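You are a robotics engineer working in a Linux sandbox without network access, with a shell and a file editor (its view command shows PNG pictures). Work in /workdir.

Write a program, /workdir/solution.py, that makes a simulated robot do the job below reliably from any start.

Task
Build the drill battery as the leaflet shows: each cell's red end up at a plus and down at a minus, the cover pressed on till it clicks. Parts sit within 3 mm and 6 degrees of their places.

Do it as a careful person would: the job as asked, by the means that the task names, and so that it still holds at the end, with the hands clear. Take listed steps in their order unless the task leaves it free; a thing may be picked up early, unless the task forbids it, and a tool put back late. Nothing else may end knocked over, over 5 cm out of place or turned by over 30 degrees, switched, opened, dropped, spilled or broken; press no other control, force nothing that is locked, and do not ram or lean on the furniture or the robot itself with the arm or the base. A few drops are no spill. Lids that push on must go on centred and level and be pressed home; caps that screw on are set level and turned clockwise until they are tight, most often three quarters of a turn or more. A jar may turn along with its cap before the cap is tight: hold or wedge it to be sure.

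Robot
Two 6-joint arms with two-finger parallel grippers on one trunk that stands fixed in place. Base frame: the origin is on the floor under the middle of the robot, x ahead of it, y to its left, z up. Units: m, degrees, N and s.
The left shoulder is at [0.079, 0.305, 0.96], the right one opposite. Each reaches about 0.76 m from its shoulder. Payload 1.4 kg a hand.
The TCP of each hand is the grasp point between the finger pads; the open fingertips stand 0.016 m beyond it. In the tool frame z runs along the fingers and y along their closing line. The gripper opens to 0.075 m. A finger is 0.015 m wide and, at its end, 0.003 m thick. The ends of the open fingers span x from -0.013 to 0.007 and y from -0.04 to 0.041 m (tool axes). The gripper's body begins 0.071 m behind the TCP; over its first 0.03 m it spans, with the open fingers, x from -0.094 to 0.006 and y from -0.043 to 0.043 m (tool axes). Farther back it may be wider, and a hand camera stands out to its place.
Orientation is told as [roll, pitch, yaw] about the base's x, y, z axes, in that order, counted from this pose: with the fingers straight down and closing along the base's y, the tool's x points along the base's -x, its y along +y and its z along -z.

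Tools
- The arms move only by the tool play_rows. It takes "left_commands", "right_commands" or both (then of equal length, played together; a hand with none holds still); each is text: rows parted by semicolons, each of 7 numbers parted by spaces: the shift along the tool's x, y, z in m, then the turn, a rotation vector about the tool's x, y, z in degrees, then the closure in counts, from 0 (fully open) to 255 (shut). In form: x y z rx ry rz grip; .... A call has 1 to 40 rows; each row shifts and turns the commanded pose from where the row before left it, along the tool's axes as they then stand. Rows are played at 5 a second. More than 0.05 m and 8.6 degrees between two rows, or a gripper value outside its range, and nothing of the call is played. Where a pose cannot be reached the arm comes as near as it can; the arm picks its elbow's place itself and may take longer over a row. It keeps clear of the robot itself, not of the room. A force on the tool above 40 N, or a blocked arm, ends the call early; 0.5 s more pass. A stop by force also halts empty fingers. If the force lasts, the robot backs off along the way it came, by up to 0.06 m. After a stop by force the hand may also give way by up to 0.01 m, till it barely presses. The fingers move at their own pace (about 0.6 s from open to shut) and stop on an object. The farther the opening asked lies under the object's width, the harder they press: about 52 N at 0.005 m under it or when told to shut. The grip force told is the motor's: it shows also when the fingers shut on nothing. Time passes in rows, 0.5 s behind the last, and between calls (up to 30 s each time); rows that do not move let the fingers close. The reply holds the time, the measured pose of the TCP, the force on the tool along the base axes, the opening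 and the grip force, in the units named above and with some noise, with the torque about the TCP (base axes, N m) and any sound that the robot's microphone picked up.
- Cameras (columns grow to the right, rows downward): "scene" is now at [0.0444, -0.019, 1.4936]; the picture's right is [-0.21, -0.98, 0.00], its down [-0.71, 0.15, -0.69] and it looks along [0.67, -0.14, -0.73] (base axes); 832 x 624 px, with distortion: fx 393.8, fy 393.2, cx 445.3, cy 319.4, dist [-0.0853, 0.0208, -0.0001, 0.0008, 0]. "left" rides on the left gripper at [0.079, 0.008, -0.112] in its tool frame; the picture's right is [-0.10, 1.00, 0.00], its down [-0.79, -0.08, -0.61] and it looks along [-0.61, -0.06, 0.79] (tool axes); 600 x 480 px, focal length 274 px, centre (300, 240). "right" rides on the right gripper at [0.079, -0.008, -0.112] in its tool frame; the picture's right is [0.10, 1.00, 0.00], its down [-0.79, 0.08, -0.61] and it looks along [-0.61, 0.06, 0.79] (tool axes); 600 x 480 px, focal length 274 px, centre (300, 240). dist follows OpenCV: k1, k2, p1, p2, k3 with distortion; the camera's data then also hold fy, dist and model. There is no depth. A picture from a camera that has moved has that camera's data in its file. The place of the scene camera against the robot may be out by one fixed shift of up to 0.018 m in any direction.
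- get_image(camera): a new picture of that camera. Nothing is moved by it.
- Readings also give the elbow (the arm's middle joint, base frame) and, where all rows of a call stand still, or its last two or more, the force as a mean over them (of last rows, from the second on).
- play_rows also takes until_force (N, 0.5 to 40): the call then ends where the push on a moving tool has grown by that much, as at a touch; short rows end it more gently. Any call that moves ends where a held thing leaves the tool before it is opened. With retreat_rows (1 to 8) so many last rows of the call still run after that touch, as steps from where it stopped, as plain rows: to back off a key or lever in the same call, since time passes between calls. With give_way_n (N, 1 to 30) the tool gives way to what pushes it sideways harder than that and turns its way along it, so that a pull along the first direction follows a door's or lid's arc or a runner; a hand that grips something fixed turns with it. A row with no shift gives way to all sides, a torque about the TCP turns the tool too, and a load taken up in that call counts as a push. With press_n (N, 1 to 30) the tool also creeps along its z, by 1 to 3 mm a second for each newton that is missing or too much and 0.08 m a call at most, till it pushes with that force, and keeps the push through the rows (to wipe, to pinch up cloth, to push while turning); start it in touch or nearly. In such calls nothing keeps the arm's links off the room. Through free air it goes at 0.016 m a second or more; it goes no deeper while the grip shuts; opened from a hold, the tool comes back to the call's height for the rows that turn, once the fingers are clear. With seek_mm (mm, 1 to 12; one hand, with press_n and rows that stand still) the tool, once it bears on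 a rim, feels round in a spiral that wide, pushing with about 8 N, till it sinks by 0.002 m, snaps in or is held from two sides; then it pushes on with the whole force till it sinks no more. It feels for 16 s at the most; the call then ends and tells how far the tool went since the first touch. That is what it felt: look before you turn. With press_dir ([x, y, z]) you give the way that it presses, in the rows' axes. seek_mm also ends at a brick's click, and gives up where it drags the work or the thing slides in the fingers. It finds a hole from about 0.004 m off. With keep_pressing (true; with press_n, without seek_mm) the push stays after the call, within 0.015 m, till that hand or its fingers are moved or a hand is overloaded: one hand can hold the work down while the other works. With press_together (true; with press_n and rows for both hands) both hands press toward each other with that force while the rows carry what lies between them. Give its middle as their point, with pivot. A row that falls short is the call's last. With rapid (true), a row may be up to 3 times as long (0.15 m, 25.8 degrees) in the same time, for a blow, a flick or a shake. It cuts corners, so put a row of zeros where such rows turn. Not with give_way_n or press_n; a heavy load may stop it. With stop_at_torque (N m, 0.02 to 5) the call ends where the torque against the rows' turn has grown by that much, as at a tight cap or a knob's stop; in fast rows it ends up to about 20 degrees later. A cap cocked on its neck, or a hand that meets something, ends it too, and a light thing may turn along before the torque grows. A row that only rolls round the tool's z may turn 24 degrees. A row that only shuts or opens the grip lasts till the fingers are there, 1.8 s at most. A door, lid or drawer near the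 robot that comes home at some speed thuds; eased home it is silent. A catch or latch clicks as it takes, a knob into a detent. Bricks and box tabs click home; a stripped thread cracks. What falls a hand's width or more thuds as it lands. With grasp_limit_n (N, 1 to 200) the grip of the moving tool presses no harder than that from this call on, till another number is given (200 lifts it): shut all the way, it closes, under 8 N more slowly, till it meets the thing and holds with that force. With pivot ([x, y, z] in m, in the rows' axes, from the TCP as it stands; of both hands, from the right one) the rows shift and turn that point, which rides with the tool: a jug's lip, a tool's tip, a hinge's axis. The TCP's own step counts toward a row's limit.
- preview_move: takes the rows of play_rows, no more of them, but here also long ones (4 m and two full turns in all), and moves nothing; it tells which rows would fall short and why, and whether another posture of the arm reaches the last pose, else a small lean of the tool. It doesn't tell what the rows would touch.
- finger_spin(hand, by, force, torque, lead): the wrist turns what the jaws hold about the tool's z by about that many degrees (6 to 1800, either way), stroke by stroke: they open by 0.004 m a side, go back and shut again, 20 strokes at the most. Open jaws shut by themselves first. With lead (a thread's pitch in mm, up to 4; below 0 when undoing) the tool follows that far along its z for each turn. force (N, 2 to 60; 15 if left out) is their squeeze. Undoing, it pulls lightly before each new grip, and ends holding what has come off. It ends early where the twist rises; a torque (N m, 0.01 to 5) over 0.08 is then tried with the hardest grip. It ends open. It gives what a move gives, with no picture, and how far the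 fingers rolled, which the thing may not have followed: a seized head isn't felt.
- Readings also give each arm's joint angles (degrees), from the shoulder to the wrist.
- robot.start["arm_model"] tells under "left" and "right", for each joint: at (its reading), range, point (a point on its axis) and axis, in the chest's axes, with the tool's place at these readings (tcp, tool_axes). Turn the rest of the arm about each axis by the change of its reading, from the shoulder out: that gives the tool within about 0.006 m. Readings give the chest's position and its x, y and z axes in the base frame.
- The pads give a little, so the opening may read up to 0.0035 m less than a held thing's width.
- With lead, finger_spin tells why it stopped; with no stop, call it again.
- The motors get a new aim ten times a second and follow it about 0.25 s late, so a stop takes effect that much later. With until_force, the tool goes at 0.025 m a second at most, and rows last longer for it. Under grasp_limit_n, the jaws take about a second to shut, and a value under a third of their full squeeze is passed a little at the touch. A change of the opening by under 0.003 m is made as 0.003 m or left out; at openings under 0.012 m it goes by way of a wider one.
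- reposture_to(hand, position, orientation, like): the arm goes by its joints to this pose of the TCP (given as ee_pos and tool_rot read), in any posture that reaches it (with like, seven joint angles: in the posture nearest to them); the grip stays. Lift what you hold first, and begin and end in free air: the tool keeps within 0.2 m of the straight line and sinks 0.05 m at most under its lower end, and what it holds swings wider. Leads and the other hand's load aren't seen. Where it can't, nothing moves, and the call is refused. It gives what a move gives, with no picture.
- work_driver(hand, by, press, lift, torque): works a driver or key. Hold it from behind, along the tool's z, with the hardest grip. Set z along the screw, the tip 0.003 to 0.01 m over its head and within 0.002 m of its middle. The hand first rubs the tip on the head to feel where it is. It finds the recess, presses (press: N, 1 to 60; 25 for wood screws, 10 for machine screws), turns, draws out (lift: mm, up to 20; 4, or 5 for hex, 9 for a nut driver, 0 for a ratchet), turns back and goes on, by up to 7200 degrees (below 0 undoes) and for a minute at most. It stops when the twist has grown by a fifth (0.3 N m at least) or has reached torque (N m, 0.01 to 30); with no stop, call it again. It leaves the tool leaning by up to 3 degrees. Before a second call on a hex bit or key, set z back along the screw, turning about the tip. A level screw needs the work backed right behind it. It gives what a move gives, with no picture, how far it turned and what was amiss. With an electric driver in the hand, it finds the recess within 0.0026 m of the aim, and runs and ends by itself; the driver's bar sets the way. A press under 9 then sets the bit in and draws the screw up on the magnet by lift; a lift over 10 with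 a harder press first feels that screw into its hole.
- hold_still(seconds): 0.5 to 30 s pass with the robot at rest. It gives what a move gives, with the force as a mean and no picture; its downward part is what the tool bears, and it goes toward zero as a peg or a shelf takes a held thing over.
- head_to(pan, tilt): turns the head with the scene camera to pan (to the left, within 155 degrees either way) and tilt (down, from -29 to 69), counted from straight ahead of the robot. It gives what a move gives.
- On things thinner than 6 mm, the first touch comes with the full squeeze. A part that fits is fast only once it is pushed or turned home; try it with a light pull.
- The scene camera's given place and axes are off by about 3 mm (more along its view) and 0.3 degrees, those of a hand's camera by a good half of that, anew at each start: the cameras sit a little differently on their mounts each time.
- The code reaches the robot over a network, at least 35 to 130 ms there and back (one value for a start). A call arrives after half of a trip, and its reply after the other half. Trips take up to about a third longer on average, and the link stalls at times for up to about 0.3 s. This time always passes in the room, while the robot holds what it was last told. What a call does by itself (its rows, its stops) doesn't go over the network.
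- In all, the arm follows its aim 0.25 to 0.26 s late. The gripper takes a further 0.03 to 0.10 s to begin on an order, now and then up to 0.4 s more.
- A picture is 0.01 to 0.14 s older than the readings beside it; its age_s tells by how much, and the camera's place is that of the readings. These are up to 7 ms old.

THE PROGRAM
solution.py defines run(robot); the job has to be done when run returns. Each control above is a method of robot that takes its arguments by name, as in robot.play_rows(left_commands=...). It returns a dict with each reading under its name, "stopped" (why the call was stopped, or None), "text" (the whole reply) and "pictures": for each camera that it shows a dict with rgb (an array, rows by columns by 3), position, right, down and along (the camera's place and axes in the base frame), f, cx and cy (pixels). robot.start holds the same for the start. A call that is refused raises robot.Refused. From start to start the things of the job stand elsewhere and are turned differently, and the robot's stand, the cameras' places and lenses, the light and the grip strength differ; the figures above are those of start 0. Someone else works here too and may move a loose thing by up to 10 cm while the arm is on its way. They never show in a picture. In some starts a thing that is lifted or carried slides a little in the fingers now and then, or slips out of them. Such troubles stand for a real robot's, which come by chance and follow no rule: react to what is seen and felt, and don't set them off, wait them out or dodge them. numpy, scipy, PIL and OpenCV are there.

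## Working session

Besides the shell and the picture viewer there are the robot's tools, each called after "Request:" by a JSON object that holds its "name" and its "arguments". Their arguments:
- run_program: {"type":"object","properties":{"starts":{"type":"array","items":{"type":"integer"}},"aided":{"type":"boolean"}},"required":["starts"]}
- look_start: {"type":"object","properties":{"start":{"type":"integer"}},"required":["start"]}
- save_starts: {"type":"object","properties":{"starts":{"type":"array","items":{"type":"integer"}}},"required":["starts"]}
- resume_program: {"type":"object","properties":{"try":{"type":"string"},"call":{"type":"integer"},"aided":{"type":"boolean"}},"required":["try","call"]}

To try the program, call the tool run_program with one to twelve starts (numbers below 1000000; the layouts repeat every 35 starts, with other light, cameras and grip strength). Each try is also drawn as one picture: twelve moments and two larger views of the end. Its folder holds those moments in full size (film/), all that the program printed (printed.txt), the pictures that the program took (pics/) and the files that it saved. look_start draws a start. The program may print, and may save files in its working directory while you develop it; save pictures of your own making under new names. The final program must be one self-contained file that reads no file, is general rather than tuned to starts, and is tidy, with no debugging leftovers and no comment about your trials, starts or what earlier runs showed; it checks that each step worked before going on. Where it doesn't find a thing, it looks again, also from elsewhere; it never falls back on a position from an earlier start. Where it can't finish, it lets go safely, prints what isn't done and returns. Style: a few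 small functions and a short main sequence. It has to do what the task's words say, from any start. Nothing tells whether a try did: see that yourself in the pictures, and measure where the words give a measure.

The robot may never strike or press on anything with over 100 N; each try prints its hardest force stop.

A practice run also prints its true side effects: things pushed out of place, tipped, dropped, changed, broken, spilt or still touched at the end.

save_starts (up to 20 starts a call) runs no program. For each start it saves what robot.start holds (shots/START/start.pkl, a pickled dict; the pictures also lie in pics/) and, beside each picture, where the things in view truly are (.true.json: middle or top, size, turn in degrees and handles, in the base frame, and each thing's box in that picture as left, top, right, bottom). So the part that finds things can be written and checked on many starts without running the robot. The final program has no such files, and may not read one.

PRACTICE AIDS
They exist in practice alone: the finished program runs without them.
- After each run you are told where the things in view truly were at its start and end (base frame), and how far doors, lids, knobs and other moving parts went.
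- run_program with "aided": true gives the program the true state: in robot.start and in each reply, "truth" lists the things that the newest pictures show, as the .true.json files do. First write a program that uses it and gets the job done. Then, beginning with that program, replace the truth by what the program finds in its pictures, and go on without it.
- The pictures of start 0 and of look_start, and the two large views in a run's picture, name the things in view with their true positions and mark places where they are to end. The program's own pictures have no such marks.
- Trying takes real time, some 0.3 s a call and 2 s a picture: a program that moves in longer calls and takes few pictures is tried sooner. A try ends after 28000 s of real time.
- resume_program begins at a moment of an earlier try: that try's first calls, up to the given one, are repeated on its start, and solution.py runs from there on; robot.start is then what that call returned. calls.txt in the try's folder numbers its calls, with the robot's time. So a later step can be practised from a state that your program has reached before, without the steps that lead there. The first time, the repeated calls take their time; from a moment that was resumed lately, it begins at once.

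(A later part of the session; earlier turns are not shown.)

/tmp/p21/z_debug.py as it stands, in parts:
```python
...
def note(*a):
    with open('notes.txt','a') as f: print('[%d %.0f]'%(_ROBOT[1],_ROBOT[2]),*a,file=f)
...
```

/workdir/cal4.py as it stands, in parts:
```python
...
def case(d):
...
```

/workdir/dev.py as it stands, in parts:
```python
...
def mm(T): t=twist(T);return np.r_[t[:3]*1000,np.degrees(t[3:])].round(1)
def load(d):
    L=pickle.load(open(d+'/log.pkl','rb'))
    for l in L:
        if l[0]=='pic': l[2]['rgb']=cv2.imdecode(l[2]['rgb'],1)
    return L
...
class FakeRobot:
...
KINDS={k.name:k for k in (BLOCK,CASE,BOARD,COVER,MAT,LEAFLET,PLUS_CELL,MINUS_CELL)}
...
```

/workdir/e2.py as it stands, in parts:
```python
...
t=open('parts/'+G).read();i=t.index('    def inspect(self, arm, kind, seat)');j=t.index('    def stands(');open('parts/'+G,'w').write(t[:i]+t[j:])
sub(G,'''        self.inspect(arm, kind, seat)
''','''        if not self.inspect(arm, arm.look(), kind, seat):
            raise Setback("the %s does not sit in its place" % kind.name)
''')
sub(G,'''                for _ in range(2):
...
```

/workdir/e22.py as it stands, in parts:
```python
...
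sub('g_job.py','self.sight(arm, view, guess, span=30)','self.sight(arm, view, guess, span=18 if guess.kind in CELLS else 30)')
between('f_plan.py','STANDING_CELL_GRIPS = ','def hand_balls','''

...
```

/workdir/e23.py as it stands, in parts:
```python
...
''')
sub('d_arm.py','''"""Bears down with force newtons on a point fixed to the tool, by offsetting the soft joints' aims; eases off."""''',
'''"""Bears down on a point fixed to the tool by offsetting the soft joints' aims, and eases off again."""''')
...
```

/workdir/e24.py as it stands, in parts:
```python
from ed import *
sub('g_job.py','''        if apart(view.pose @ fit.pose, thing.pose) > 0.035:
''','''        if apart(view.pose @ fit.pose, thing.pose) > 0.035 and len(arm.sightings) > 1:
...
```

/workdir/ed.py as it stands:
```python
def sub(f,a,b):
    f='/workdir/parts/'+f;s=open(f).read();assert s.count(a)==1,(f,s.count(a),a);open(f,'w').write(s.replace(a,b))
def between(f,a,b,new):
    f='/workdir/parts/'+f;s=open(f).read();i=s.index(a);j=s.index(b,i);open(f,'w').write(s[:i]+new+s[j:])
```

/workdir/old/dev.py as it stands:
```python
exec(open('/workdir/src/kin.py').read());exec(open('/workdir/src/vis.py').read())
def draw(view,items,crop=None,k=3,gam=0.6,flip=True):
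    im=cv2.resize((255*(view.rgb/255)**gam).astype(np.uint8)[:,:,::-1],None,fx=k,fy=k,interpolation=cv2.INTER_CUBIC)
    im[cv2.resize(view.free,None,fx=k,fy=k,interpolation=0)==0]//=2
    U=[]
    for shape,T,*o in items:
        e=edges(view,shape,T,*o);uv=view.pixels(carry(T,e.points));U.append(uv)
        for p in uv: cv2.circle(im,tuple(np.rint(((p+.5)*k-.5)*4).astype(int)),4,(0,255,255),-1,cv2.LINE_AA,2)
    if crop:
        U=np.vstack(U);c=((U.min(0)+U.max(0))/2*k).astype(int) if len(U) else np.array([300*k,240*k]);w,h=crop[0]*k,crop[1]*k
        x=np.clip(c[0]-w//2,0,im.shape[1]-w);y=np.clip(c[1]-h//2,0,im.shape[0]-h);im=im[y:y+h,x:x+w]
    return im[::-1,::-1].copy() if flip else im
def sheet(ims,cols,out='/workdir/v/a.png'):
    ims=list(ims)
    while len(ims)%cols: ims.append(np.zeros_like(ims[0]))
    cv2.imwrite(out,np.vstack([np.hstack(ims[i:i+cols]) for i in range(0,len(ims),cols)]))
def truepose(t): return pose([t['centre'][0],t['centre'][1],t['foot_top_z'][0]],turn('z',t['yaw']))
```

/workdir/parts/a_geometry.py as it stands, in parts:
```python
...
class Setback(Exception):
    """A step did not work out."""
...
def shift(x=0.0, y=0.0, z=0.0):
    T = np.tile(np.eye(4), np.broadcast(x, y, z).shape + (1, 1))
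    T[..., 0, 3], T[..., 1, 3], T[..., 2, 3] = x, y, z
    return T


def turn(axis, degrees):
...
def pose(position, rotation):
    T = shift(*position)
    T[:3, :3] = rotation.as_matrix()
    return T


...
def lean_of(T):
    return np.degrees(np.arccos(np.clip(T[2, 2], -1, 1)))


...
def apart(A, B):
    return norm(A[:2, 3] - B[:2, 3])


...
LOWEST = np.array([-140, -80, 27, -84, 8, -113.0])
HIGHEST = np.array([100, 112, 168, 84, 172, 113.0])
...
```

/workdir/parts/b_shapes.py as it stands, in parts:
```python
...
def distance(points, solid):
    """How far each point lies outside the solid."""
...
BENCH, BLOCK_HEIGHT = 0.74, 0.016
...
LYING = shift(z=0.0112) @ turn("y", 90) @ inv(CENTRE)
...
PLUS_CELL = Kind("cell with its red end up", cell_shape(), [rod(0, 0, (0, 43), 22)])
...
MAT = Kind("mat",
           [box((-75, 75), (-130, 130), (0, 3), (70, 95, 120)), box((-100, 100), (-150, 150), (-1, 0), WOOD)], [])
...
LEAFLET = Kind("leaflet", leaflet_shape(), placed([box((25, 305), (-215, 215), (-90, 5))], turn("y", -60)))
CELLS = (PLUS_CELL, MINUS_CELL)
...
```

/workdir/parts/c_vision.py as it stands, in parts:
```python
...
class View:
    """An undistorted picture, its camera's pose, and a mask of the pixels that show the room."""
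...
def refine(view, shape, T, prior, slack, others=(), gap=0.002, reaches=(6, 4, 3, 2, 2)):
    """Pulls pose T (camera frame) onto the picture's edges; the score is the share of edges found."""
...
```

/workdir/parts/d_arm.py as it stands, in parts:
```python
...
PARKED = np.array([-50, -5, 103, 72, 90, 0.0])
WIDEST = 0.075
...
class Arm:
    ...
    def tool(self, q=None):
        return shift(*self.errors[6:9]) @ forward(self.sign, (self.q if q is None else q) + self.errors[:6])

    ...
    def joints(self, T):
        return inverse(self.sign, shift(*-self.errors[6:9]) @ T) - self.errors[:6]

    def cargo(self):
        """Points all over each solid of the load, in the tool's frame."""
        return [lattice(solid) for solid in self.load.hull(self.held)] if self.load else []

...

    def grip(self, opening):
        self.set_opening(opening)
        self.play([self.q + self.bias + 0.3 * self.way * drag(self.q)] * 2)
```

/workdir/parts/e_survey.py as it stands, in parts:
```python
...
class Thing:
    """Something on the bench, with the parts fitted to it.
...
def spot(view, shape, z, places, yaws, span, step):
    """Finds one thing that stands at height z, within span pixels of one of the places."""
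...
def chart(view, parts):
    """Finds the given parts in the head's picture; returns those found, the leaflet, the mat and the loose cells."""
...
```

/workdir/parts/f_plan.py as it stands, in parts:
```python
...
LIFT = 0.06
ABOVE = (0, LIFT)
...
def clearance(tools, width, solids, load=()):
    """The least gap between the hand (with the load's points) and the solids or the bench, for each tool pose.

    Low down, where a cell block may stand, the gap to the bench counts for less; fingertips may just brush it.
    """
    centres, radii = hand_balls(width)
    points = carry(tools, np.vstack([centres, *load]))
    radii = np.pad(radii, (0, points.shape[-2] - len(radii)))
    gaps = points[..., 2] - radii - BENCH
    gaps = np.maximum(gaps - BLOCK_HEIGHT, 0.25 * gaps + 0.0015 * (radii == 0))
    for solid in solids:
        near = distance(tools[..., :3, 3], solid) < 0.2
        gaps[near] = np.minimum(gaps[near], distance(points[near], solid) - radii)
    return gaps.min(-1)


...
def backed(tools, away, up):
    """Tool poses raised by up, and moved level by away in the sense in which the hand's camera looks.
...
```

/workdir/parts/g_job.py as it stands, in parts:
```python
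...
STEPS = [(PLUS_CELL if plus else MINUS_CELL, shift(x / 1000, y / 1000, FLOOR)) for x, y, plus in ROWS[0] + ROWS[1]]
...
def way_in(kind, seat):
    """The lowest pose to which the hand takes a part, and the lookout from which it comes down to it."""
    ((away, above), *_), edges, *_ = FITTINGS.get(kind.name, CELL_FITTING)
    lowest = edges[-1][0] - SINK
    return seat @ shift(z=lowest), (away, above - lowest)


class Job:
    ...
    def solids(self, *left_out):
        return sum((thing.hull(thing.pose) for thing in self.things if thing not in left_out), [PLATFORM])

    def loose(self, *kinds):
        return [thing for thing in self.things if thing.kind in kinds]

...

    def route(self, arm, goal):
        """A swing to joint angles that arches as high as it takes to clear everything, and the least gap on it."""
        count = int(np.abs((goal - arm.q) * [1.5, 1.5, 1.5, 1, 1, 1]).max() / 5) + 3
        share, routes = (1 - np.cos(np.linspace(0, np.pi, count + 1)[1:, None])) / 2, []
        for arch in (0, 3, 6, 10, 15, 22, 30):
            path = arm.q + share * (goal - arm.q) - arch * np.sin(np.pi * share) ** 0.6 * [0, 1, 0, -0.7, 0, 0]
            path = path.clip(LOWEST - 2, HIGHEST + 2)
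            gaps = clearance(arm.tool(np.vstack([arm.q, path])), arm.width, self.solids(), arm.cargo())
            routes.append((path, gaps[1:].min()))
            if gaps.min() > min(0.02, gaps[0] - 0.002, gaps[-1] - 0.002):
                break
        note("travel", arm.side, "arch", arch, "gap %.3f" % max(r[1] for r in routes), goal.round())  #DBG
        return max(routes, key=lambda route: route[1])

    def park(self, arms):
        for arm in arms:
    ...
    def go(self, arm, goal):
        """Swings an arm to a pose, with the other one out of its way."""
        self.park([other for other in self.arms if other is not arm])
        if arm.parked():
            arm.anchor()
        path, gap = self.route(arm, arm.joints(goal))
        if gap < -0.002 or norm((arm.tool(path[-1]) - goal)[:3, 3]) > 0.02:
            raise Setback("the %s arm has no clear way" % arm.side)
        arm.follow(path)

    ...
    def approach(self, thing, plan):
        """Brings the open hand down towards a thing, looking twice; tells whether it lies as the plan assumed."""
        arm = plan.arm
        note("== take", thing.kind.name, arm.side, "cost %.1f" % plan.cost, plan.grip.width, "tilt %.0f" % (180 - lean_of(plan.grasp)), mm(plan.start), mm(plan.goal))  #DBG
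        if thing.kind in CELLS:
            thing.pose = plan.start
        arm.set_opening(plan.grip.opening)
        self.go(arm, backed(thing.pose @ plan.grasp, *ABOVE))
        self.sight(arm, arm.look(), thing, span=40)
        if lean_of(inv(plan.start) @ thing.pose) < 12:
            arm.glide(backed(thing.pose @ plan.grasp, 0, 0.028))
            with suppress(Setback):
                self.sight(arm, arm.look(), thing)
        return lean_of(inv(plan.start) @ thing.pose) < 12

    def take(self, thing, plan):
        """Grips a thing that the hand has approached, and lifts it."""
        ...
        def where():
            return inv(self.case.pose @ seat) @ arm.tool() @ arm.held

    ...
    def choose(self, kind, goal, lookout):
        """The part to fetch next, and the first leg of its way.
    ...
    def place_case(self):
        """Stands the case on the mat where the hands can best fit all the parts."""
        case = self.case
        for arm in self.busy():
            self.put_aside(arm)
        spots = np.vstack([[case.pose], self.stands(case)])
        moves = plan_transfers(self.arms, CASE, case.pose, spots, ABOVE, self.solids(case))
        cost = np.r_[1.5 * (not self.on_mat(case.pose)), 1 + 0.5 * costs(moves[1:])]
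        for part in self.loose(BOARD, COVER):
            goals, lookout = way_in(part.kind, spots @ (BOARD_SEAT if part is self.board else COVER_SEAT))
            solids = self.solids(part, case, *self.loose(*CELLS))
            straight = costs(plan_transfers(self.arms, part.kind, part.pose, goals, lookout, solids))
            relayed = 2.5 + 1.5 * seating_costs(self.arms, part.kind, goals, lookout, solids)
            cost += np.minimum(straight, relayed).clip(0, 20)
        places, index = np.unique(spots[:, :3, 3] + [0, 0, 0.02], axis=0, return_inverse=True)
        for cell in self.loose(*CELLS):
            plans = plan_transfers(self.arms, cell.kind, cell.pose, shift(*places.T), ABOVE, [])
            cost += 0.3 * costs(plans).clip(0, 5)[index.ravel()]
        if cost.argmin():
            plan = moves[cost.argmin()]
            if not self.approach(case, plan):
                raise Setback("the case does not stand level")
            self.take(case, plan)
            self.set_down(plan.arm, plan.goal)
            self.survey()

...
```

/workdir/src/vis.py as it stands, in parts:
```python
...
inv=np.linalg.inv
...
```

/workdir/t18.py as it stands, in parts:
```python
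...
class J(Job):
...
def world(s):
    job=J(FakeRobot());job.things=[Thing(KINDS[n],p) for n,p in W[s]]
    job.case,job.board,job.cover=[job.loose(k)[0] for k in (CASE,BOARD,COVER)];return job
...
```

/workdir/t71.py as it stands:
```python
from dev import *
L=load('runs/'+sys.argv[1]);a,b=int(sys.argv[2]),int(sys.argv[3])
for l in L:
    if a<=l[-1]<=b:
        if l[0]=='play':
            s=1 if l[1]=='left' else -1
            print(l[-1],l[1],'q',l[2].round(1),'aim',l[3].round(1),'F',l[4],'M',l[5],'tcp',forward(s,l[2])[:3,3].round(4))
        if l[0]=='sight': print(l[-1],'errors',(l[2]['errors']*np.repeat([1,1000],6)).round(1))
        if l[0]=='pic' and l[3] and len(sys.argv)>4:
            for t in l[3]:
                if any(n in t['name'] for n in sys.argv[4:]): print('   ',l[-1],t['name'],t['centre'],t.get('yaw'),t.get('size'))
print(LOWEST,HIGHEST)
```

View /workdir/v/a.png

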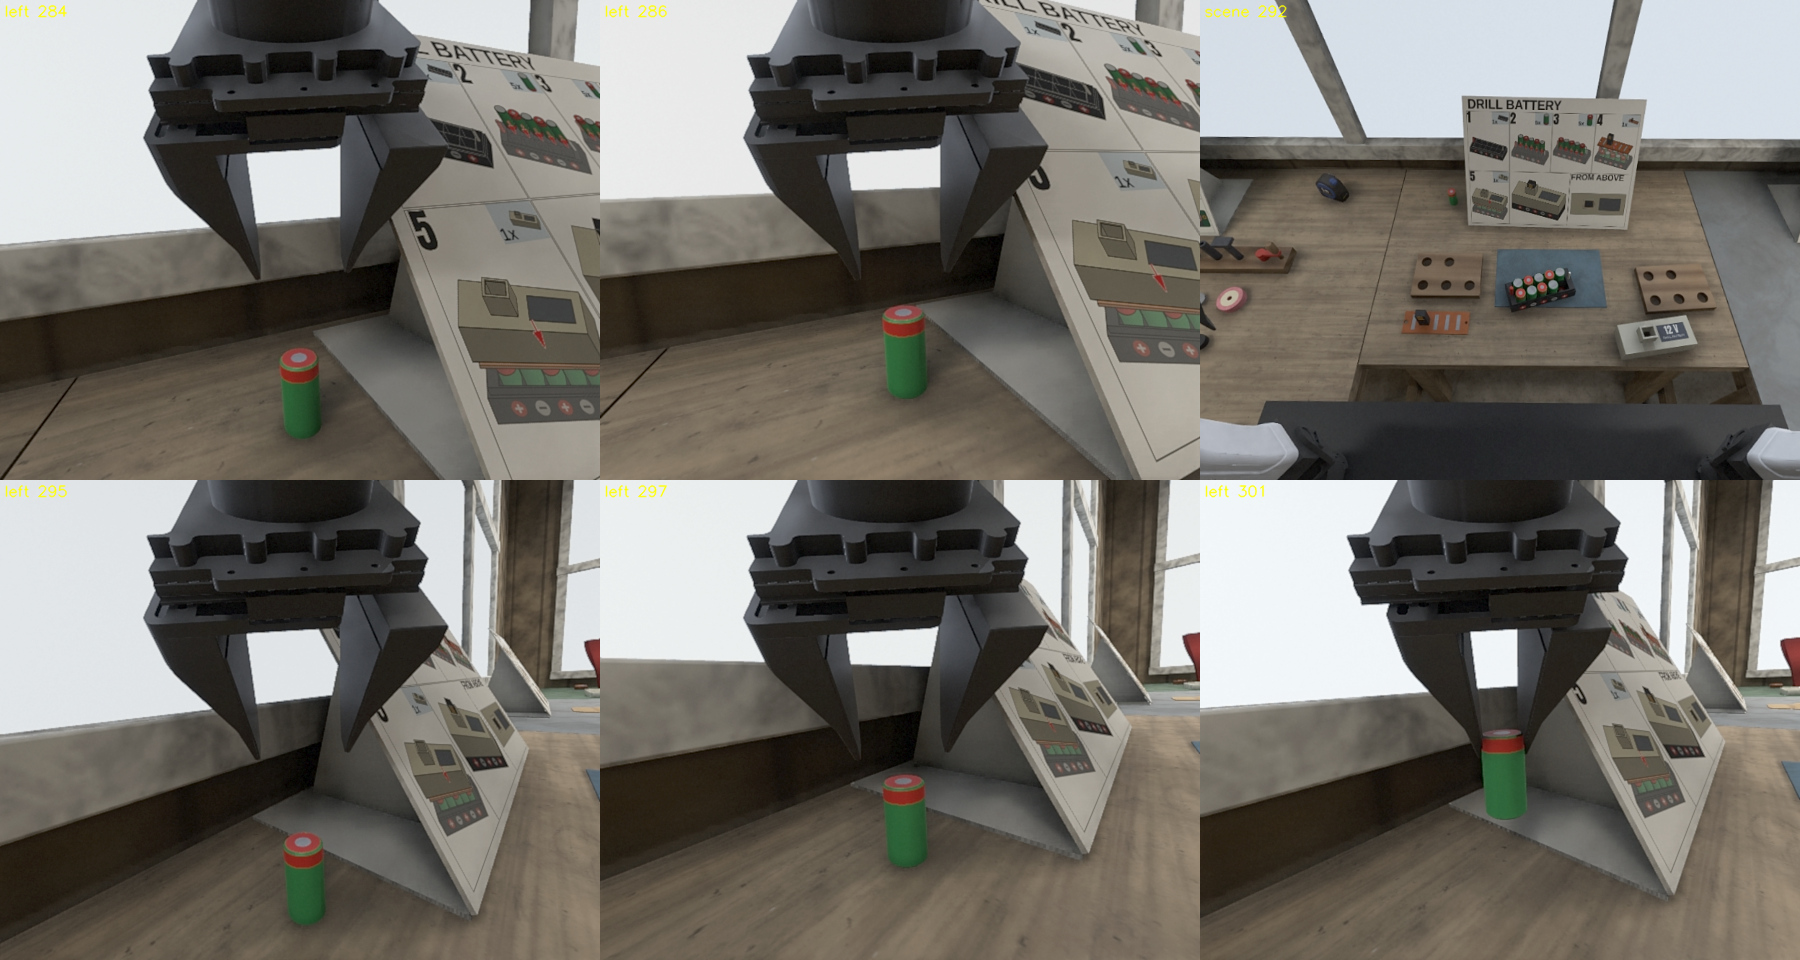

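```bash
cd /workdir && cat parts/a_geometry.py | head -120; sed -n 1,60p parts/c_vision.py; cat runs/031_start22/pics/329_scene.json; ls runs/031_start22/pics | grep scene.png | tr '\n' ' '
```

```text
"""Builds the drill battery: two rows of cells, the link board, then the cover.

Poses are 4 x 4 matrices in metres; angles are in degrees; the parts' sizes are in millimetres.
"""
from collections import Counter, namedtuple
from contextlib import suppress
from copy import copy
from itertools import cycle, islice, product

import cv2
import numpy as np
from numpy.linalg import inv, norm
from scipy.optimize import least_squares
from scipy.spatial.transform import Rotation


class Setback(Exception):
    """A step did not work out."""


# ---------------------------------------------------------------- geometry

def shift(x=0.0, y=0.0, z=0.0):
    T = np.tile(np.eye(4), np.broadcast(x, y, z).shape + (1, 1))
    T[..., 0, 3], T[..., 1, 3], T[..., 2, 3] = x, y, z
    return T


def turn(axis, degrees):
    i, j = {"x": (1, 2), "y": (2, 0), "z": (0, 1)}[axis]
    angle = np.radians(degrees)
    T = np.tile(np.eye(4), np.shape(angle) + (1, 1))
    T[..., i, i] = T[..., j, j] = np.cos(angle)
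    T[..., j, i], T[..., i, j] = np.sin(angle), -np.sin(angle)
    return T


def poses_at(xs, ys, yaws):
    x, y, yaw = np.array(list(product(xs, ys, yaws))).T
    return shift(x, y) @ turn("z", yaw)


def pose(position, rotation):
    T = shift(*position)
    T[:3, :3] = rotation.as_matrix()
    return T


def twist(T):
    """A pose as six numbers: shift, then rotation vector in radians."""
    return np.concatenate([T[..., :3, 3], Rotation.from_matrix(T[..., :3, :3]).as_rotvec()], -1)


def untwist(six):
    return pose(six[:3], Rotation.from_rotvec(six[3:]))


def carry(T, points):
    return np.asarray(points) @ np.swapaxes(T[..., :3, :3], -1, -2) + T[..., None, :3, 3]


def unit(v):
    return v / (norm(v, axis=-1, keepdims=True) + 1e-12)


def yaw_of(T):
    return np.degrees(np.arctan2(T[1, 0], T[0, 0]))


def lean_of(T):
    return np.degrees(np.arccos(np.clip(T[2, 2], -1, 1)))


def upright(T):
    return lean_of(T) < 8


def level(T, z):
    return shift(T[0, 3], T[1, 3], z) @ turn("z", yaw_of(T))


def apart(A, B):
    return norm(A[:2, 3] - B[:2, 3])


# ---------------------------------------------------------------- kinematics

DOWN = turn("y", 180)
WRIST_TO_TCP = shift(0.044, 0, 0.1663)
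LENS = np.array([0.079, 0, -0.1125])
LOWEST = np.array([-140, -80, 27, -84, 8, -113.0])
HIGHEST = np.array([100, 112, 168, 84, 172, 113.0])


def forward(sign, q):
    """The tool's pose for joint angles q of the left (sign 1) or right (sign -1) arm."""
    q = np.moveaxis(q, -1, 0)
    return (shift(0.06, 0.3 * sign, 0.96) @ turn("z", -sign * q[0]) @ shift(0.02) @ turn("y", q[1])
            @ shift(z=0.264) @ turn("y", q[2] - 90) @ shift(0.245, 0, 0.06) @ turn("y", q[3] - 90)
            @ shift(z=-0.074) @ turn("x", sign * (q[4] - 90)) @ turn("z", sign * q[5]) @ DOWN @ WRIST_TO_TCP)


def inverse(sign, T):
    """Joint angles for tool poses; a pose beyond reach gets a stretched elbow."""
    x, y, z = np.moveaxis((T @ inv(WRIST_TO_TCP))[..., :3, 3] - [0.06, 0.3 * sign, 0.96], -1, 0)
    swing = np.degrees(np.arctan2(y, x))
    M = turn("z", -swing) @ T @ DOWN
    pitch = np.arctan2(M[..., 0, 2], M[..., 2, 2])
    out, up = np.hypot(x, y) - 0.02 + 0.074 * np.sin(pitch), z + 0.074 * np.cos(pitch)
    upper, fore = 0.264, np.hypot(0.245, 0.06)
    bend = np.arccos(np.clip((out ** 2 + up ** 2 - upper ** 2 - fore ** 2) / (2 * upper * fore), -1, 1))
    shoulder = np.arctan2(out, up) - np.arctan2(fore * np.sin(bend), upper + fore * np.cos(bend))
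    elbow = bend + np.arctan2(0.06, 0.245)
    side = np.pi / 2 - sign * np.arcsin(np.clip(M[..., 1, 2], -1, 1))
    roll = sign * np.arctan2(M[..., 1, 0], M[..., 1, 1])
    angles = [np.radians(-sign * swing), shoulder, elbow, pitch + np.pi - shoulder - elbow, side, roll]
    return np.degrees(np.stack(angles, -1))
# ---------------------------------------------------------------- fitting shapes to pictures

Edges = namedtuple("Edges", "points tangents change")
Fit = namedtuple("Fit", "pose score")
GAMMA = 2.2


def ranked(fits):
    return sorted(fits, key=lambda fit: -fit.score)


def camera_pose(picture):
    return pose(picture["position"], Rotation.from_matrix(np.c_[picture["right"], picture["down"], picture["along"]]))


class View:
    """An undistorted picture, its camera's pose, and a mask of the pixels that show the room."""

    def __init__(self, picture):
        self.pose = camera_pose(picture)
        self.focal = np.array([picture["f"], picture.get("fy", picture["f"])])
        self.centre = np.array([picture["cx"], picture["cy"]]) - 0.5
        lens = np.vstack([np.c_[np.diag(self.focal), self.centre], [0, 0, 1]])
        rgb = np.ascontiguousarray(picture["rgb"])
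        self.rgb = cv2.undistort(rgb, lens, np.array(picture.get("dist", np.zeros(5)))).astype(np.float32)
        self.free = np.pad(np.ones(np.array(rgb.shape[:2]) - 8, np.uint8), 4)

    def pixels(self, points):
        return points[..., :2] / np.maximum(points[..., 2:], 1e-3) * self.focal + self.centre

    def rays(self, uv):
        return unit(np.concatenate([(uv - self.centre) / self.focal, np.ones_like(uv[..., :1])], -1))

    def without(self, T, clouds):
        """The same view, with the hull of each cloud of points (at pose T in the base frame) masked out."""
        view = copy(self)
        view.free = self.free.copy()
        for points in clouds:
            hull = cv2.convexHull(np.rint(self.pixels(carry(inv(self.pose) @ T, points))).astype(np.int32))
            cv2.fillConvexPoly(view.free, hull, 0)
            cv2.polylines(view.free, [hull], True, 0, 5)
        return view

    def on_level(self, uv, z):
        """The point at height z that shows at a pixel."""
        ray = self.pose[:3, :3] @ self.rays(np.asarray(uv, float))
        return self.pose[:3, 3] + ray * (z - self.pose[2, 3]) / min(ray[2], -0.01)


def lookup(image, uv):
    u, v = np.moveaxis(np.rint(uv).astype(int), -1, 0)
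    return image[v.clip(0, image.shape[0] - 1), u.clip(0, image.shape[1] - 1)]


def cast(solids, rays):
    """Distance to, and shaded colour of, the first solid on each ray from the origin."""
    depth, colour = np.full(len(rays), np.inf), np.tile(np.array(WOOD, float), (len(rays), 1))
    for solid in solids:
        eye, way = inv(solid.frame)[:3, 3], rays @ solid.frame[:3, :3] + 1e-12
        a, b = (-solid.half - eye) / way, (solid.half - eye) / way
{"position": [0.035, 0.0, 1.4793], "right": [0.0001, -1.0, 0.0], "down": [-0.8298, -0.0001, -0.5581], "along": [0.5581, 0.0, -0.8298], "f": 372.3, "cx": 445.3, "cy": 319.4, "fy": 371.8, "dist": [-0.0853, 0.0208, -0.0001, 0.0008, 0], "model": "radial", "age_s": 0.014}000_scene.png 005_scene.png 024_scene.png 048_scene.png 193_scene.png 329_scene.png 353_scene.png 377_scene.png 379_scene.png 400_scene.png 403_scene.png 406_scene.png 409_scene.png 412_scene.png 427_scene.png 430_scene.png 433_scene.png 
```

```bash
cd /workdir && cat > t72.py <<'E'
from dev import *
from PIL import Image
for f in sorted(glob.glob('runs/'+sys.argv[1]+'/pics/*_scene.png')):
    p=json.load(open(f[:-3]+'json'));p['rgb']=np.array(Image.open(f).convert('RGB'));v=View(p)
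    fit=spot(v, LEAFLET.shape, BENCH, product(np.arange(0.45, 0.8, 0.06), (-0.14, 0, 0.14)), [0], 60, 4)
    r=refine(v,LEAFLET.shape,inv(v.pose)@fit.pose,inv(v.pose)@fit.pose,(0.02,0.02,0.001,0.002,0.002,0.1))
    print(f[-13:],np.round(p['along'],2),mm(fit.pose),round(fit.score,2),mm(v.pose@r.pose),round(r.score,2))
E
python t72.py 031_start22; python t72.py 032_start22; python t72.py 032_start92; python t71.py 032_start92 284 297 leaflet | grep leaflet
```

```text
000_scene.png [ 0.47  0.   -0.88] [586.9 -64.3 740.    0.    0.    0.2] 0.56 [585.9 -63.3 745.4  -0.1  -0.1  -1.2] 0.31
005_scene.png [ 0.56  0.   -0.83] [585.8 -66.3 740.    0.    0.   -0.6] 0.56 [586.6 -63.4 744.   -0.   -0.1  -1.1] 0.3
024_scene.png [ 0.59 -0.16 -0.79] [586.3 -64.4 740.    0.    0.   -0.2] 0.56 [586.4 -63.4 744.8  -0.   -0.1  -0.9] 0.3
048_scene.png [ 0.59  0.16 -0.79] [589.5 -63.5 740.    0.    0.   -0.8] 0.54 [585.4 -63.1 744.5  -0.1  -0.1  -1.2] 0.31
193_scene.png [ 0.44  0.   -0.9 ] [590.6 -66.8 740.    0.    0.   -0.2] 0.55 [586.1 -63.3 745.   -0.   -0.1  -1.2] 0.3
329_scene.png [ 0.56  0.   -0.83] [589.6 -65.8 740.    0.    0.    0.1] 0.56 [586.5 -63.3 744.1  -0.   -0.1  -1.2] 0.31
353_scene.png [ 0.6  -0.16 -0.79] [589.8 -62.8 740.    0.    0.    0. ] 0.55 [586.6 -63.5 744.7  -0.   -0.1  -0.9] 0.31
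377_scene.png [ 0.6   0.16 -0.79] [588.7 -63.7 740.    0.    0.   -0.8] 0.55 [585.3 -63.  744.7  -0.1  -0.1  -1.2] 0.31
379_scene.png [ 0.44  0.   -0.9 ] [590.6 -66.8 740.    0.    0.   -0.2] 0.55 [586.  -63.3 745.1  -0.   -0.1  -1.2] 0.3
400_scene.png [ 0.56  0.   -0.83] [583.7 -65.6 740.    0.    0.    0.1] 0.56 [584.3 -63.6 744.9  -0.1  -0.1  -0.7] 0.3
403_scene.png [ 0.59 -0.16 -0.79] [585.  -65.5 740.    0.    0.   -0.1] 0.55 [584.6 -63.9 745.4  -0.   -0.1  -0.4] 0.3
406_scene.png [ 0.59  0.16 -0.79] [588.5 -63.9 740.    0.    0.   -0.8] 0.55 [585.3 -63.  744.6  -0.1  -0.1  -1.2] 0.31
409_scene.png [ 0.44 -0.   -0.9 ] [588.  -65.6 740.    0.    0.    0.1] 0.56 [586.3 -63.5 745.   -0.   -0.1  -1.2] 0.3
412_scene.png [ 0.56 -0.   -0.83] [585.9 -66.2 740.    0.    0.   -0.6] 0.56 [586.3 -63.3 744.5  -0.   -0.1  -1.1] 0.31
427_scene.png [ 0.6  -0.16 -0.79] [589.8 -62.8 740.    0.    0.    0. ] 0.55 [586.9 -63.2 744.6  -0.   -0.1  -1. ] 0.3
430_scene.png [ 0.6   0.16 -0.79] [583.6 -68.6 740.    0.    0.    1.8] 0.54 [582.9 -63.5 745.1  -0.1  -0.1  -0.5] 0.29
433_scene.png [ 0.44 -0.   -0.9 ] [588.  -65.6 740.    0.    0.    0.1] 0.56 [586.7 -63.4 744.8  -0.   -0.1  -1.2] 0.3
000_scene.png [ 0.47  0.   -0.88] [586.9 -64.3 740.    0.    0.    0.2] 0.56 [585.9 -63.3 745.4  -0.1  -0.1  -1.2] 0.31
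005_scene.png [ 0.56  0.   -0.83] [585.8 -66.3 740.    0.    0.   -0.6] 0.56 [586.4 -63.4 744.3  -0.   -0.1  -1.1] 0.3
024_scene.png [ 0.59 -0.16 -0.79] [586.2 -64.6 740.    0.    0.   -0.2] 0.55 [586.4 -63.4 744.8  -0.   -0.1  -1. ] 0.3
048_scene.png [ 0.59  0.16 -0.79] [588.5 -65.2 740.    0.    0.   -0.5] 0.55 [585.3 -63.1 744.6  -0.1  -0.1  -1.2] 0.31
314_scene.png [ 0.44  0.   -0.9 ] [599.9 -58.9 740.    0.    0.   -3.3] 0.55 [595.  -59.7 744.7  -0.   -0.1  -3.5] 0.29
000_scene.png [ 0.46 -0.07 -0.89] [578.6 -67.9 740.    0.    0.   -0.5] 0.53 [579.4 -67.8 739.6  -0.   -0.   -1.3] 0.27
005_scene.png [ 0.56 -0.   -0.83] [577.7 -69.  740.    0.    0.   -0.8] 0.55 [580.8 -68.  739.5  -0.1  -0.   -1.2] 0.29
024_scene.png [ 0.59 -0.16 -0.79] [575.5 -67.1 740.    0.    0.   -0.4] 0.54 [580.3 -67.6 739.8  -0.   -0.   -1.2] 0.29
049_scene.png [ 0.6   0.16 -0.79] [578.8 -66.4 740.    0.    0.   -1.2] 0.54 [580.6 -67.5 739.6  -0.1  -0.   -1.4] 0.29
275_scene.png [ 0.44  0.   -0.9 ] [578.8 -70.2 740.    0.    0.   -0.9] 0.54 [579.5 -68.4 740.2  -0.1  -0.   -1.3] 0.28
330_scene.png [ 0.56  0.   -0.83] [584.1 -65.7 740.    0.    0.   -3.6] 0.55 [586.8 -67.6 739.5  -0.1  -0.   -2.7] 0.28
    284 leaflet [0.684, -0.065, 0.873] -90.0 [0.42, 0.193, 0.265]
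    286 leaflet [0.685, -0.065, 0.873] -90.0 [0.42, 0.193, 0.265]
    295 leaflet [0.69, -0.067, 0.873] -91.0 [0.42, 0.193, 0.265]
    297 leaflet [0.69, -0.067, 0.873] -91.0 [0.42, 0.193, 0.265]
```

```bash
cd /workdir && cat t18.py; cat t66.py; cat ed.py; nproc
```

```text
from dev import *
W=pickle.load(open('v/worlds.pkl','rb'))
f=lambda p:'%s%.1f/%d/%d'%(p.arm.side[0],p.cost,-tilt_of(p),p.arm.joints(p.goal@p.grasp)[2]) if p.arm else '--'
Arm.look=lambda s:None
class J(Job):
    def approach(s,*a): return True
    def take(s,thing,plan):
        print(f(plan),'w%.0f'%(plan.grip.width*1000) if plan.grip.width>.04 else '',end=' ');s.things.remove(thing);s.t=thing;plan.arm.held=inv(plan.grasp);plan.arm.width=plan.grip.width;plan.arm.load=thing
    def set_down(s,arm,goal):
        s.t.pose=goal;s.things.append(s.t);arm.load=None;print('->',mm(goal)[[0,1]].round(),'' if upright(goal) else 'lying',end=' ')
    def survey(s): pass
    def look_over(s,*a): raise Setback('unreachable')
    def search(s,*a): pass
    def lower(s,*a): pass
    press_home=lower
    def release(s,arm): arm.load=None
    def inspect(s,arm,view,kind,seat): s.case.parts.append((kind,seat));return True
def world(s):
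    job=J(FakeRobot());job.things=[Thing(KINDS[n],p) for n,p in W[s]]
    job.case,job.board,job.cover=[job.loose(k)[0] for k in (CASE,BOARD,COVER)];return job
if __name__=='__main__':
  for s in W:
    if len(sys.argv)>1 and str(s) not in sys.argv: continue
    job=world(s);t0=time.time()
    print(s,end=': ');job.place_case();print('(%.0fs) |'%(time.time()-t0),end=' ')
    for k in range(12): job.fit(k)
    print('%.0fs'%(time.time()-t0))
from t18 import *
import t18
for s in (8,3,12):
  for start in (0,25):
    LEAFLET.hull[:]=placed([box((start, 305), (-215, 215), (-90, 5))], turn("y", -60))
    job=world(s);lf=job.loose(LEAFLET)[0].pose;out=[]
    for e in (-6,-2,2,6,10):
        cell=Thing(MINUS_CELL, shift(lf[0,3]-0.0065+e/1000,lf[1,3]-0.03,BENCH)@turn('z',90)@LYING)
        job.things=[t for t in job.things if t.kind not in CELLS]+[cell]
        goal,lookout=way_in(MINUS_CELL,job.case.pose@STEPS[0][1])
        thing,plan=job.choose(MINUS_CELL,goal,lookout)
        out.append('%s %.1f w%.0f'%(plan.arm.side,plan.cost,plan.grip.opening*1000) if plan.arm else '--')
    print(s,mm(lf)[:2],start,out)
def sub(f,a,b):
    f='/workdir/parts/'+f;s=open(f).read();assert s.count(a)==1,(f,s.count(a),a);open(f,'w').write(s.replace(a,b))
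def between(f,a,b,new):
    f='/workdir/parts/'+f;s=open(f).read();i=s.index(a);j=s.index(b,i);open(f,'w').write(s[:i]+new+s[j:])
2
```

```bash
cd /workdir && cat > t73.py <<'E'
from t18 import *
rng=np.random.default_rng(0);out=[]
for n in range(70):
    s=int(rng.choice(list(W)));job=world(s);lf=job.loose(LEAFLET)[0].pose
    job.things=[t for t in job.things if t.kind not in CELLS]
    job.case.pose=job.loose(MAT)[0].pose@shift(-0.03,0,0.003)@turn('z',-80)
    if n%4==3: p=lf@shift(-rng.uniform(0.012,0.05),rng.uniform(-0.22,0.22))
    else: p=lf@shift(rng.uniform(-0.02,0.16),rng.choice([-1,1])*rng.uniform(0.235,0.31))
    p=shift(*p[:2,3],BENCH+0.002) if n%2 else shift(*p[:2,3],BENCH)@turn('z',rng.uniform(0,360))@LYING
    cell=Thing(PLUS_CELL,p);job.things.append(cell)
    goal,lookout=way_in(PLUS_CELL,job.case.pose@STEPS[1][1])
    thing,plan=job.choose(PLUS_CELL,goal,lookout)
    print(n,s,mm(inv(lf)@p)[:2],p[0,3].round(2),'up' if n%2 else 'lying',f(plan),flush=True)
    if plan.arm: out.append((n,[(t.kind.name,t.pose) for t in job.things],plan.arm.side,plan.grasp,plan.start,plan.goal,plan.grip.width,plan.grip.opening,plan.cost,lookout if norm((plan.goal-goal)[:3,3])<0.001 else ABOVE))
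pickle.dump(out,open(sys.argv[1],'wb'))
E
time python t73.py v/near_old.pkl
```

```text
0 17 [  7.2 235.4] 0.69 lying l10.8/135/56
1 3 [144.3 280.5] 0.83 up --
2 19 [ 68.8 324.6] 0.7 lying l12.3/135/64
3 13 [ -44.6 -205.2] 0.58 up r0.9/35/56
4 0 [132.1 305.5] 0.84 lying --
5 3 [  33.9 -237.1] 0.73 up r9.5/60/104
6 7 [  18.8 -269.7] 0.6 lying r5.6/-45/65
7 13 [-26.6 218.8] 0.61 up l0.5/25/95
8 15 [112.8 303.1] 0.61 lying l9.9/90/56
9 13 [   4.3 -289.1] 0.63 up r0.9/35/56
10 17 [ 19.1 284.9] 0.71 lying l11.7/135/56
11 1 [-25.6  31.5] 0.6 up r1.1/40/104
12 18 [ 55.2 247.5] 0.6 lying l5.5/-45/88
13 10 [ 140.2 -281.7] 0.82 up --
14 4 [  -6.  -315.5] 0.61 lying r5.1/90/69
15 15 [ -45.3 -194.2] 0.49 up r0.3/10/76
16 13 [   0.5 -248.3] 0.63 lying --
17 13 [ -10.6 -265.3] 0.62 up r0.9/35/56
18 19 [   3.2 -298.9] 0.62 lying r9.4/-45/66
19 18 [-19.6 194.5] 0.53 up l0.3/15/87
20 13 [ 26.3 291.3] 0.66 lying l12.7/120/37
21 1 [  59.3 -272.5] 0.67 up r1.1/40/104
22 19 [ 36. 316.] 0.67 lying l6.5/130/56
23 11 [-29.5 113.4] 0.66 up l1.3/45/92
24 7 [  93.5 -305.4] 0.68 lying r9.6/-45/65
25 5 [108.  304.9] 0.65 up l0.9/35/97
26 3 [  90.2 -300.2] 0.78 lying --
27 17 [-44.8 211.7] 0.64 up l0.7/30/81
28 0 [ 135.6 -294.4] 0.83 lying --
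29 2 [ 128.  -252.4] 0.77 up r8.8/63/87
30 8 [ 145.1 -249.4] 0.76 lying --
31 18 [-28.8 189.6] 0.52 up l0.3/15/87
32 13 [  90.7 -285.3] 0.72 lying r12.1/135/62
33 18 [-17.1 291.8] 0.53 up l0.3/15/87
34 2 [135.6 258. ] 0.78 lying --
35 11 [-25.1 -30.7] 0.66 up r1.6/50/95
36 1 [ 153.7 -275.9] 0.77 lying --
37 10 [ 139.9 -244.3] 0.82 up --
38 4 [ 23.8 296.5] 0.65 lying l8.6/90/58
39 10 [-33.3 -93.1] 0.64 up r1.3/45/69
40 8 [ 106.4 -276.9] 0.72 lying --
41 11 [  79.5 -279.5] 0.77 up r4.3/55/67
42 0 [-12.1 276.8] 0.69 lying l13.8/135/57
43 18 [-43.3 -37.2] 0.49 up r0.3/15/85
44 0 [ 110.5 -272.8] 0.81 lying --
45 0 [ 97.5 287.7] 0.8 up --
46 4 [130.  291.8] 0.76 lying --
47 2 [-26.5 -30.9] 0.62 up r1.1/40/92
48 5 [ 163.5 -313.2] 0.7 lying r5.9/90/78
49 19 [ 135.4 -301.1] 0.75 up r5.6/60/130
50 2 [ 50.6 289.9] 0.69 lying l5.1/90/56
51 1 [-45.4 137.4] 0.58 up l0.6/30/76
52 3 [100.5 325.9] 0.79 lying --
53 19 [134.9 245.6] 0.76 up --
54 4 [ 117.8 -260.4] 0.74 lying --
55 13 [-46.6  27. ] 0.59 up l0.5/25/95
56 13 [ 36.1 278. ] 0.67 lying l5.6/-45/64
57 5 [ 156.7 -277.9] 0.7 up r2.5/55/145
58 8 [ 137.  -296.6] 0.75 lying r10.0/-45/66
59 19 [-19.1  75.9] 0.61 up r0.8/35/106
60 5 [ -5.8 285.2] 0.54 lying l5.1/120/64
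61 10 [ -7.  290.8] 0.68 up l1.1/40/101
62 8 [ 14.8 261. ] 0.64 lying l10.3/90/59
63 6 [-15.3 -46.2] 0.62 up r1.5/45/101
64 19 [ 62.4 324.8] 0.69 lying l5.4/90/63
65 18 [  2.9 240.5] 0.55 up l0.5/20/95
66 2 [ 157.9 -283. ] 0.8 lying --
67 0 [-37.6 -80.1] 0.66 up r1.1/40/95
68 2 [ 102.7 -252.2] 0.74 lying r17.2/90/52
69 8 [  -3.3 -249.8] 0.61 up r0.5/25/94
real	1m2.217s
user	0m58.421s
sys	0m3.967s
```

```bash
cd /workdir && cat > t74.py <<'E'
from t18 import *
S=pickle.load(open(sys.argv[1],'rb'))
def gaps_of(job,arm,goal,variants):
    count = int(np.abs((goal - arm.q) * [1.5, 1.5, 1.5, 1, 1, 1]).max() / 5) + 3
    count*=3
    s=(1 - np.cos(np.linspace(0, np.pi, count + 1)[1:, None])) / 2
    res=[]
    for lag,tuck in variants:
        best=[]
        for arch in (0,3,6,10,15,22,30):
            sh=np.tile(s,6);sh[:,[0,4,5]]={0:s,1:s**3,-1:1-(1-s)**3}[lag]
            path=arm.q+sh*(goal-arm.q)-arch*np.sin(np.pi*s)**0.6*np.array([0,1,-tuck,-0.7+tuck,0,0])
            path=path.clip(LOWEST-2,HIGHEST+2)
            g=clearance(arm.tool(np.vstack([arm.q,path])),arm.width,job.solids(),arm.cargo())
            best.append(g[1:].min())
        res.append(max(best))
    return np.round(np.array(res)*1000).astype(int),round(1000*min(g[0],g[-1]))
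V=[(0,0),(1,0),(-1,0),(0,0.5),(1,.5),(-1,.5)]
for n,things,side,grasp,start,goal,width,opening,cost,lookout in S:
    job=J(FakeRobot());job.things=[Thing(KINDS[k],p) for k,p in things];cell=job.things[-1]
    arm=job.arms[side=='right'];arm.q=PARKED.copy();arm.width=opening
    a=gaps_of(job,arm,arm.joints(backed(start@grasp,*ABOVE)),V)
    job.things.remove(cell);arm.load,arm.held,arm.width=cell,inv(grasp),width
    arm.q=arm.joints(shift(z=LIFT)@start@grasp)
    b=gaps_of(job,arm,arm.joints(backed(goal@grasp,*lookout)),V)
    if min(a[0][0]-min(a[1],20),b[0][0]-min(b[1],20))<-2: print(n,side,'%.1f'%cost,'in',*a,'out',*b)
E
time python t74.py v/near_old.pkl
```

```text
8 left 9.9 in [29 29 29 29 29 29] 29 out [  8  31 -13   3  31 -15] 27
29 right 8.8 in [10 10  9 10 10  9] 10 out [-13  19 -32 -19  19 -41] 20
48 right 5.9 in [2 2 0 2 2 0] 2 out [ -7  10 -36 -19   9 -47] 11
57 right 2.5 in [12 12 12 12 12 12] 12 out [ -9  20 -40 -15  19 -46] 19
68 right 17.2 in [25 25 25 25 25 25] 25 out [  9  31  -9   3  31 -13] 32
real	0m6.719s
user	0m6.768s
sys	0m0.124s
```

```bash
cd /workdir && cat > t75.py <<'E'
from t18 import *
from PIL import Image
for n in (329,400,403,406,409):
    fn='runs/031_start22/pics/%d_scene.png'%n
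    p=json.load(open(fn[:-3]+'json'));p['rgb']=np.array(Image.open(fn).convert('RGB'));v=View(p)
    job=J(FakeRobot());job.case.pose=shift(.415,-.038,.743)@turn('z',-74.4);job.case.parts=STEPS[:9]
    job.things=chart(v,[job.case,job.board,job.cover])
    arm=job.arms[0];arm.errors=np.array([0.1,1.1,0.1,1.3,2.3,-3.7,4.3e-3,-5.4e-3,0.8e-3,0,0,0]);arm.q=PARKED.copy()
    print(n,[(t.kind.name,mm(t.pose)[:3]) for t in job.loose(*CELLS)])
    goal,lookout=way_in(PLUS_CELL,job.case.pose@STEPS[9][1])
    thing,plan=job.choose(PLUS_CELL,goal,lookout)
    print(f(plan))
    if plan.arm:
        print(plan.grip.opening,mm(plan.start),mm(plan.goal))
        arm=plan.arm;arm.q=PARKED.copy();thing.pose=plan.start
        g=arm.joints(backed(thing.pose@plan.grasp,*ABOVE))
        for w in (0.075,0.033,plan.grip.opening):
            arm.width=w;print('  ',w,g.round(),job.route(arm,g)[1])
E
time python t75.py
```

```text
329 [('cell with its red end down', array([731.5, 231.6, 742. ]))]
--
400 [('cell with its red end down', array([742. , 225.8, 742. ]))]
l11.5/-120/90
0.031 [ 742.   225.8  785.     0.  -180.     0. ] [484.1  64.  754.2  69.3 -69.3  69.3]
   0.075 [ 7. 60. 64. -6. 94.  7.] -0.007274232425157595
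   0.033 [ 7. 60. 64. -6. 94.  7.] 0.013725745781379639
   0.031 [ 7. 60. 64. -6. 94.  7.] 0.014725744743595698
403 [('cell with its red end down', array([742.8, 225. , 742. ]))]
l12.4/-120/75
0.031 [ 742.8  225.   785.     0.  -180.     0. ] [513.5  37.6 754.2  69.3 -69.3  69.3]
   0.075 [ 8. 60. 62. -5. 95.  8.] -0.009942193895376518
   0.033 [ 8. 60. 62. -5. 95.  8.] 0.007048077015131576
   0.031 [ 8. 60. 62. -5. 95.  8.] 0.008048076247196473
406 [('cell with its red end down', array([744.3, 224.5, 742. ]))]
l12.1/-120/53
0.031 [ 744.3  224.5  785.     0.  -180.     0. ] [509.9  37.3 754.2  75.7 -58.2  58. ]
   0.075 [ 7. 60. 62. -5. 94.  7.] -0.0059119933685946036
   0.033 [ 7. 60. 62. -5. 94.  7.] 0.011977629233160564
   0.031 [ 7. 60. 62. -5. 94.  7.] 0.01297753307984334
409 [('cell with its red end down', array([745.4, 225.8, 742. ]))]
l12.2/-120/52
0.031 [ 745.4  225.8  785.     0.  -180.     0. ] [511.2  37.1 754.2  75.7 -58.1  58.1]
   0.075 [ 7. 60. 62. -4. 94.  7.] -0.007387170261892673
   0.033 [ 7. 60. 62. -4. 94.  7.] 0.013612763797332839
   0.031 [ 7. 60. 62. -4. 94.  7.] 0.01461276065729597
real	1m8.105s
user	1m6.474s
sys	0m1.848s
```

```bash
cd /workdir && cat > p26.py <<'E'
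from ed import *
between('g_job.py','    def route(self, arm, goal):','        note("travel"','''    def route(self, arm, goal):
        """A swing to joint angles that clears everything, and the least gap on it.

        It arches as high as it takes; if that is not enough, it turns aside late or early.
        """
        count = int(np.abs((goal - arm.q) * [1.5, 1.5, 1.5, 1, 1, 1]).max() / 5) + 3
        share, routes = (1 - np.cos(np.linspace(0, np.pi, count + 1)[1:, None])) / 2, []
        for aside, arch in product((share, share ** 3, 1 - (1 - share) ** 3), (0, 3, 6, 10, 15, 22, 30)):
            path = arm.q + np.where([1, 0, 0, 0, 1, 1], aside, share) * (goal - arm.q)
            path = (path - arch * np.sin(np.pi * share) ** 0.6 * [0, 1, 0, -0.7, 0, 0]).clip(LOWEST - 2, HIGHEST + 2)
            gaps = clearance(arm.tool(np.vstack([arm.q, path])), arm.next_width(), self.solids(), arm.cargo())
            routes.append((path, gaps[1:].min()))
            if gaps.min() > min(0.02, gaps[0] - 0.002, gaps[-1] - 0.002):
                break
''')
sub('g_job.py','''note("travel", arm.side, "arch", arch,''','''note("travel", arm.side, "arch", arch, "tries", len(routes),''')
sub('g_job.py','''> 0.02:
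            raise Setback("the %s arm has no clear way"''','''> 0.02:
            arm.shunned.append(path[-1])
            raise Setback("the %s arm has no clear way"''')
sub('d_arm.py','''    def grip(self, opening):''','''    def next_width(self):
        """How far apart the fingers will be during the next move."""
        return self.width if self.load else WIDEST * (1 - self.closure / 255)

    def grip(self, opening):''')
sub('g_job.py','''tells whether it lies as the plan assumed."""
        arm = plan.arm
''','''tells whether it lies as the plan assumed."""
        def as_planned():
            return lean_of(inv(plan.start) @ thing.pose) < 12 and apart(plan.start, thing.pose) < 0.02

        arm = plan.arm
''')
sub('g_job.py','''        if lean_of(inv(plan.start) @ thing.pose) < 12:
''','''        if as_planned():
''')
sub('g_job.py','''        return lean_of(inv(plan.start) @ thing.pose) < 12

''','''        return as_planned()

''')
sub('g_job.py','"the case does not stand level"','"the case does not stand as it was seen"')
sub('f_plan.py','''fingertips may just brush it.
''','''fingertips may just brush it.
    The gap to a large solid, whose ends are less certain, counts half.
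''')
sub('f_plan.py','''        near = distance(tools[..., :3, 3], solid) < 0.2
        gaps[near] = np.minimum(gaps[near], distance(points[near], solid) - radii)''','''        near, weight = distance(tools[..., :3, 3], solid) < 0.2, 0.5 if solid.half.max() > 0.2 else 1
        gaps[near] = np.minimum(gaps[near], weight * (distance(points[near], solid) - radii))''')
E
python p26.py && python build.py && grep -h "== take" -A4 runs/029*/notes.txt runs/032*/notes.txt | grep -E "sight (end|d down|case|cover| board)" | awk '{gsub(/[\[\]]/," "); n=NF; x=$(n-5); y=$(n-4); d=sqrt(x*x+y*y); if (d>14) print d, $0}' | sort -n | tail -30; python t73.py v/near_new.pkl > v/near_new.txt; cat v/near_new.txt | awk '{print $1,$NF}' | tr '\n' ';'
```

```text
1551 lines
14.893  621 1601  sight d down 0.64  -14.4   3.8  -0.    0.   -0.1   0.  
19.9023  244 439  sight d down 0.78    9.1  17.7  15.9  63.4 -34.5   1.4 
25.7148  496 1299  sight d down 0.60   25.3   4.6  15.   53.7 -74.  -31.4 
31.8277  331 582  sight  board 0.51  -22.  -23.    0.1   0.2   0.2   8.8 
32.7616  303 727  sight d down 0.60  19.4 26.4 33.1 94.4 -5.  58.1 
35.1141  578 1484  sight d down 0.75  -19.2 -29.4  12.6 -31.5  86.6  40.  
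55.5202  268 474  sight end up 0.76  44.5 33.2 -6.4  0.1  0.1  0.  
69.7775  673 1687  sight  board 0.36  69.1 -9.7 -1.  -0.4  0.3 -1.7 
0 l11.4/135/56;1 --;2 l12.3/135/64;3 r0.9/35/56;4 --;5 r11.0/60/110;6 r5.9/-45/90;7 l0.5/25/95;8 l10.2/-75/82;9 r0.9/35/56;10 l11.7/135/56;11 r1.2/40/104;12 l5.5/-45/88;13 --;14 r5.1/90/69;15 r0.3/15/85;16 --;17 r0.9/35/56;18 r9.7/-45/66;19 l0.6/20/95;20 l12.7/120/37;21 r1.3/40/104;22 l6.5/130/56;23 l1.4/45/92;24 r9.8/-45/90;25 l1.0/35/97;26 --;27 l0.7/30/81;28 --;29 r8.8/63/87;30 --;31 l0.4/20/95;32 r12.1/135/62;33 l0.3/15/87;34 --;35 r2.0/50/95;36 --;37 --;38 l9.0/90/58;39 r1.3/45/69;40 --;41 r4.4/55/67;42 l13.8/135/57;43 r0.3/15/85;44 --;45 --;46 --;47 r1.2/40/92;48 r10.1/90/81;49 r5.6/60/130;50 l5.1/90/56;51 l0.6/30/76;52 --;53 --;54 --;55 l0.5/25/95;56 l5.6/-45/64;57 r3.3/58/146;58 r10.0/-45/66;59 r1.1/35/106;60 l5.1/120/64;61 l1.1/40/101;62 l12.6/120/46;63 l1.8/45/108;64 l5.4/90/63;65 l1.0/30/109;66 --;67 r1.1/40/95;68 r17.2/90/52;69 r0.8/30/101;
```

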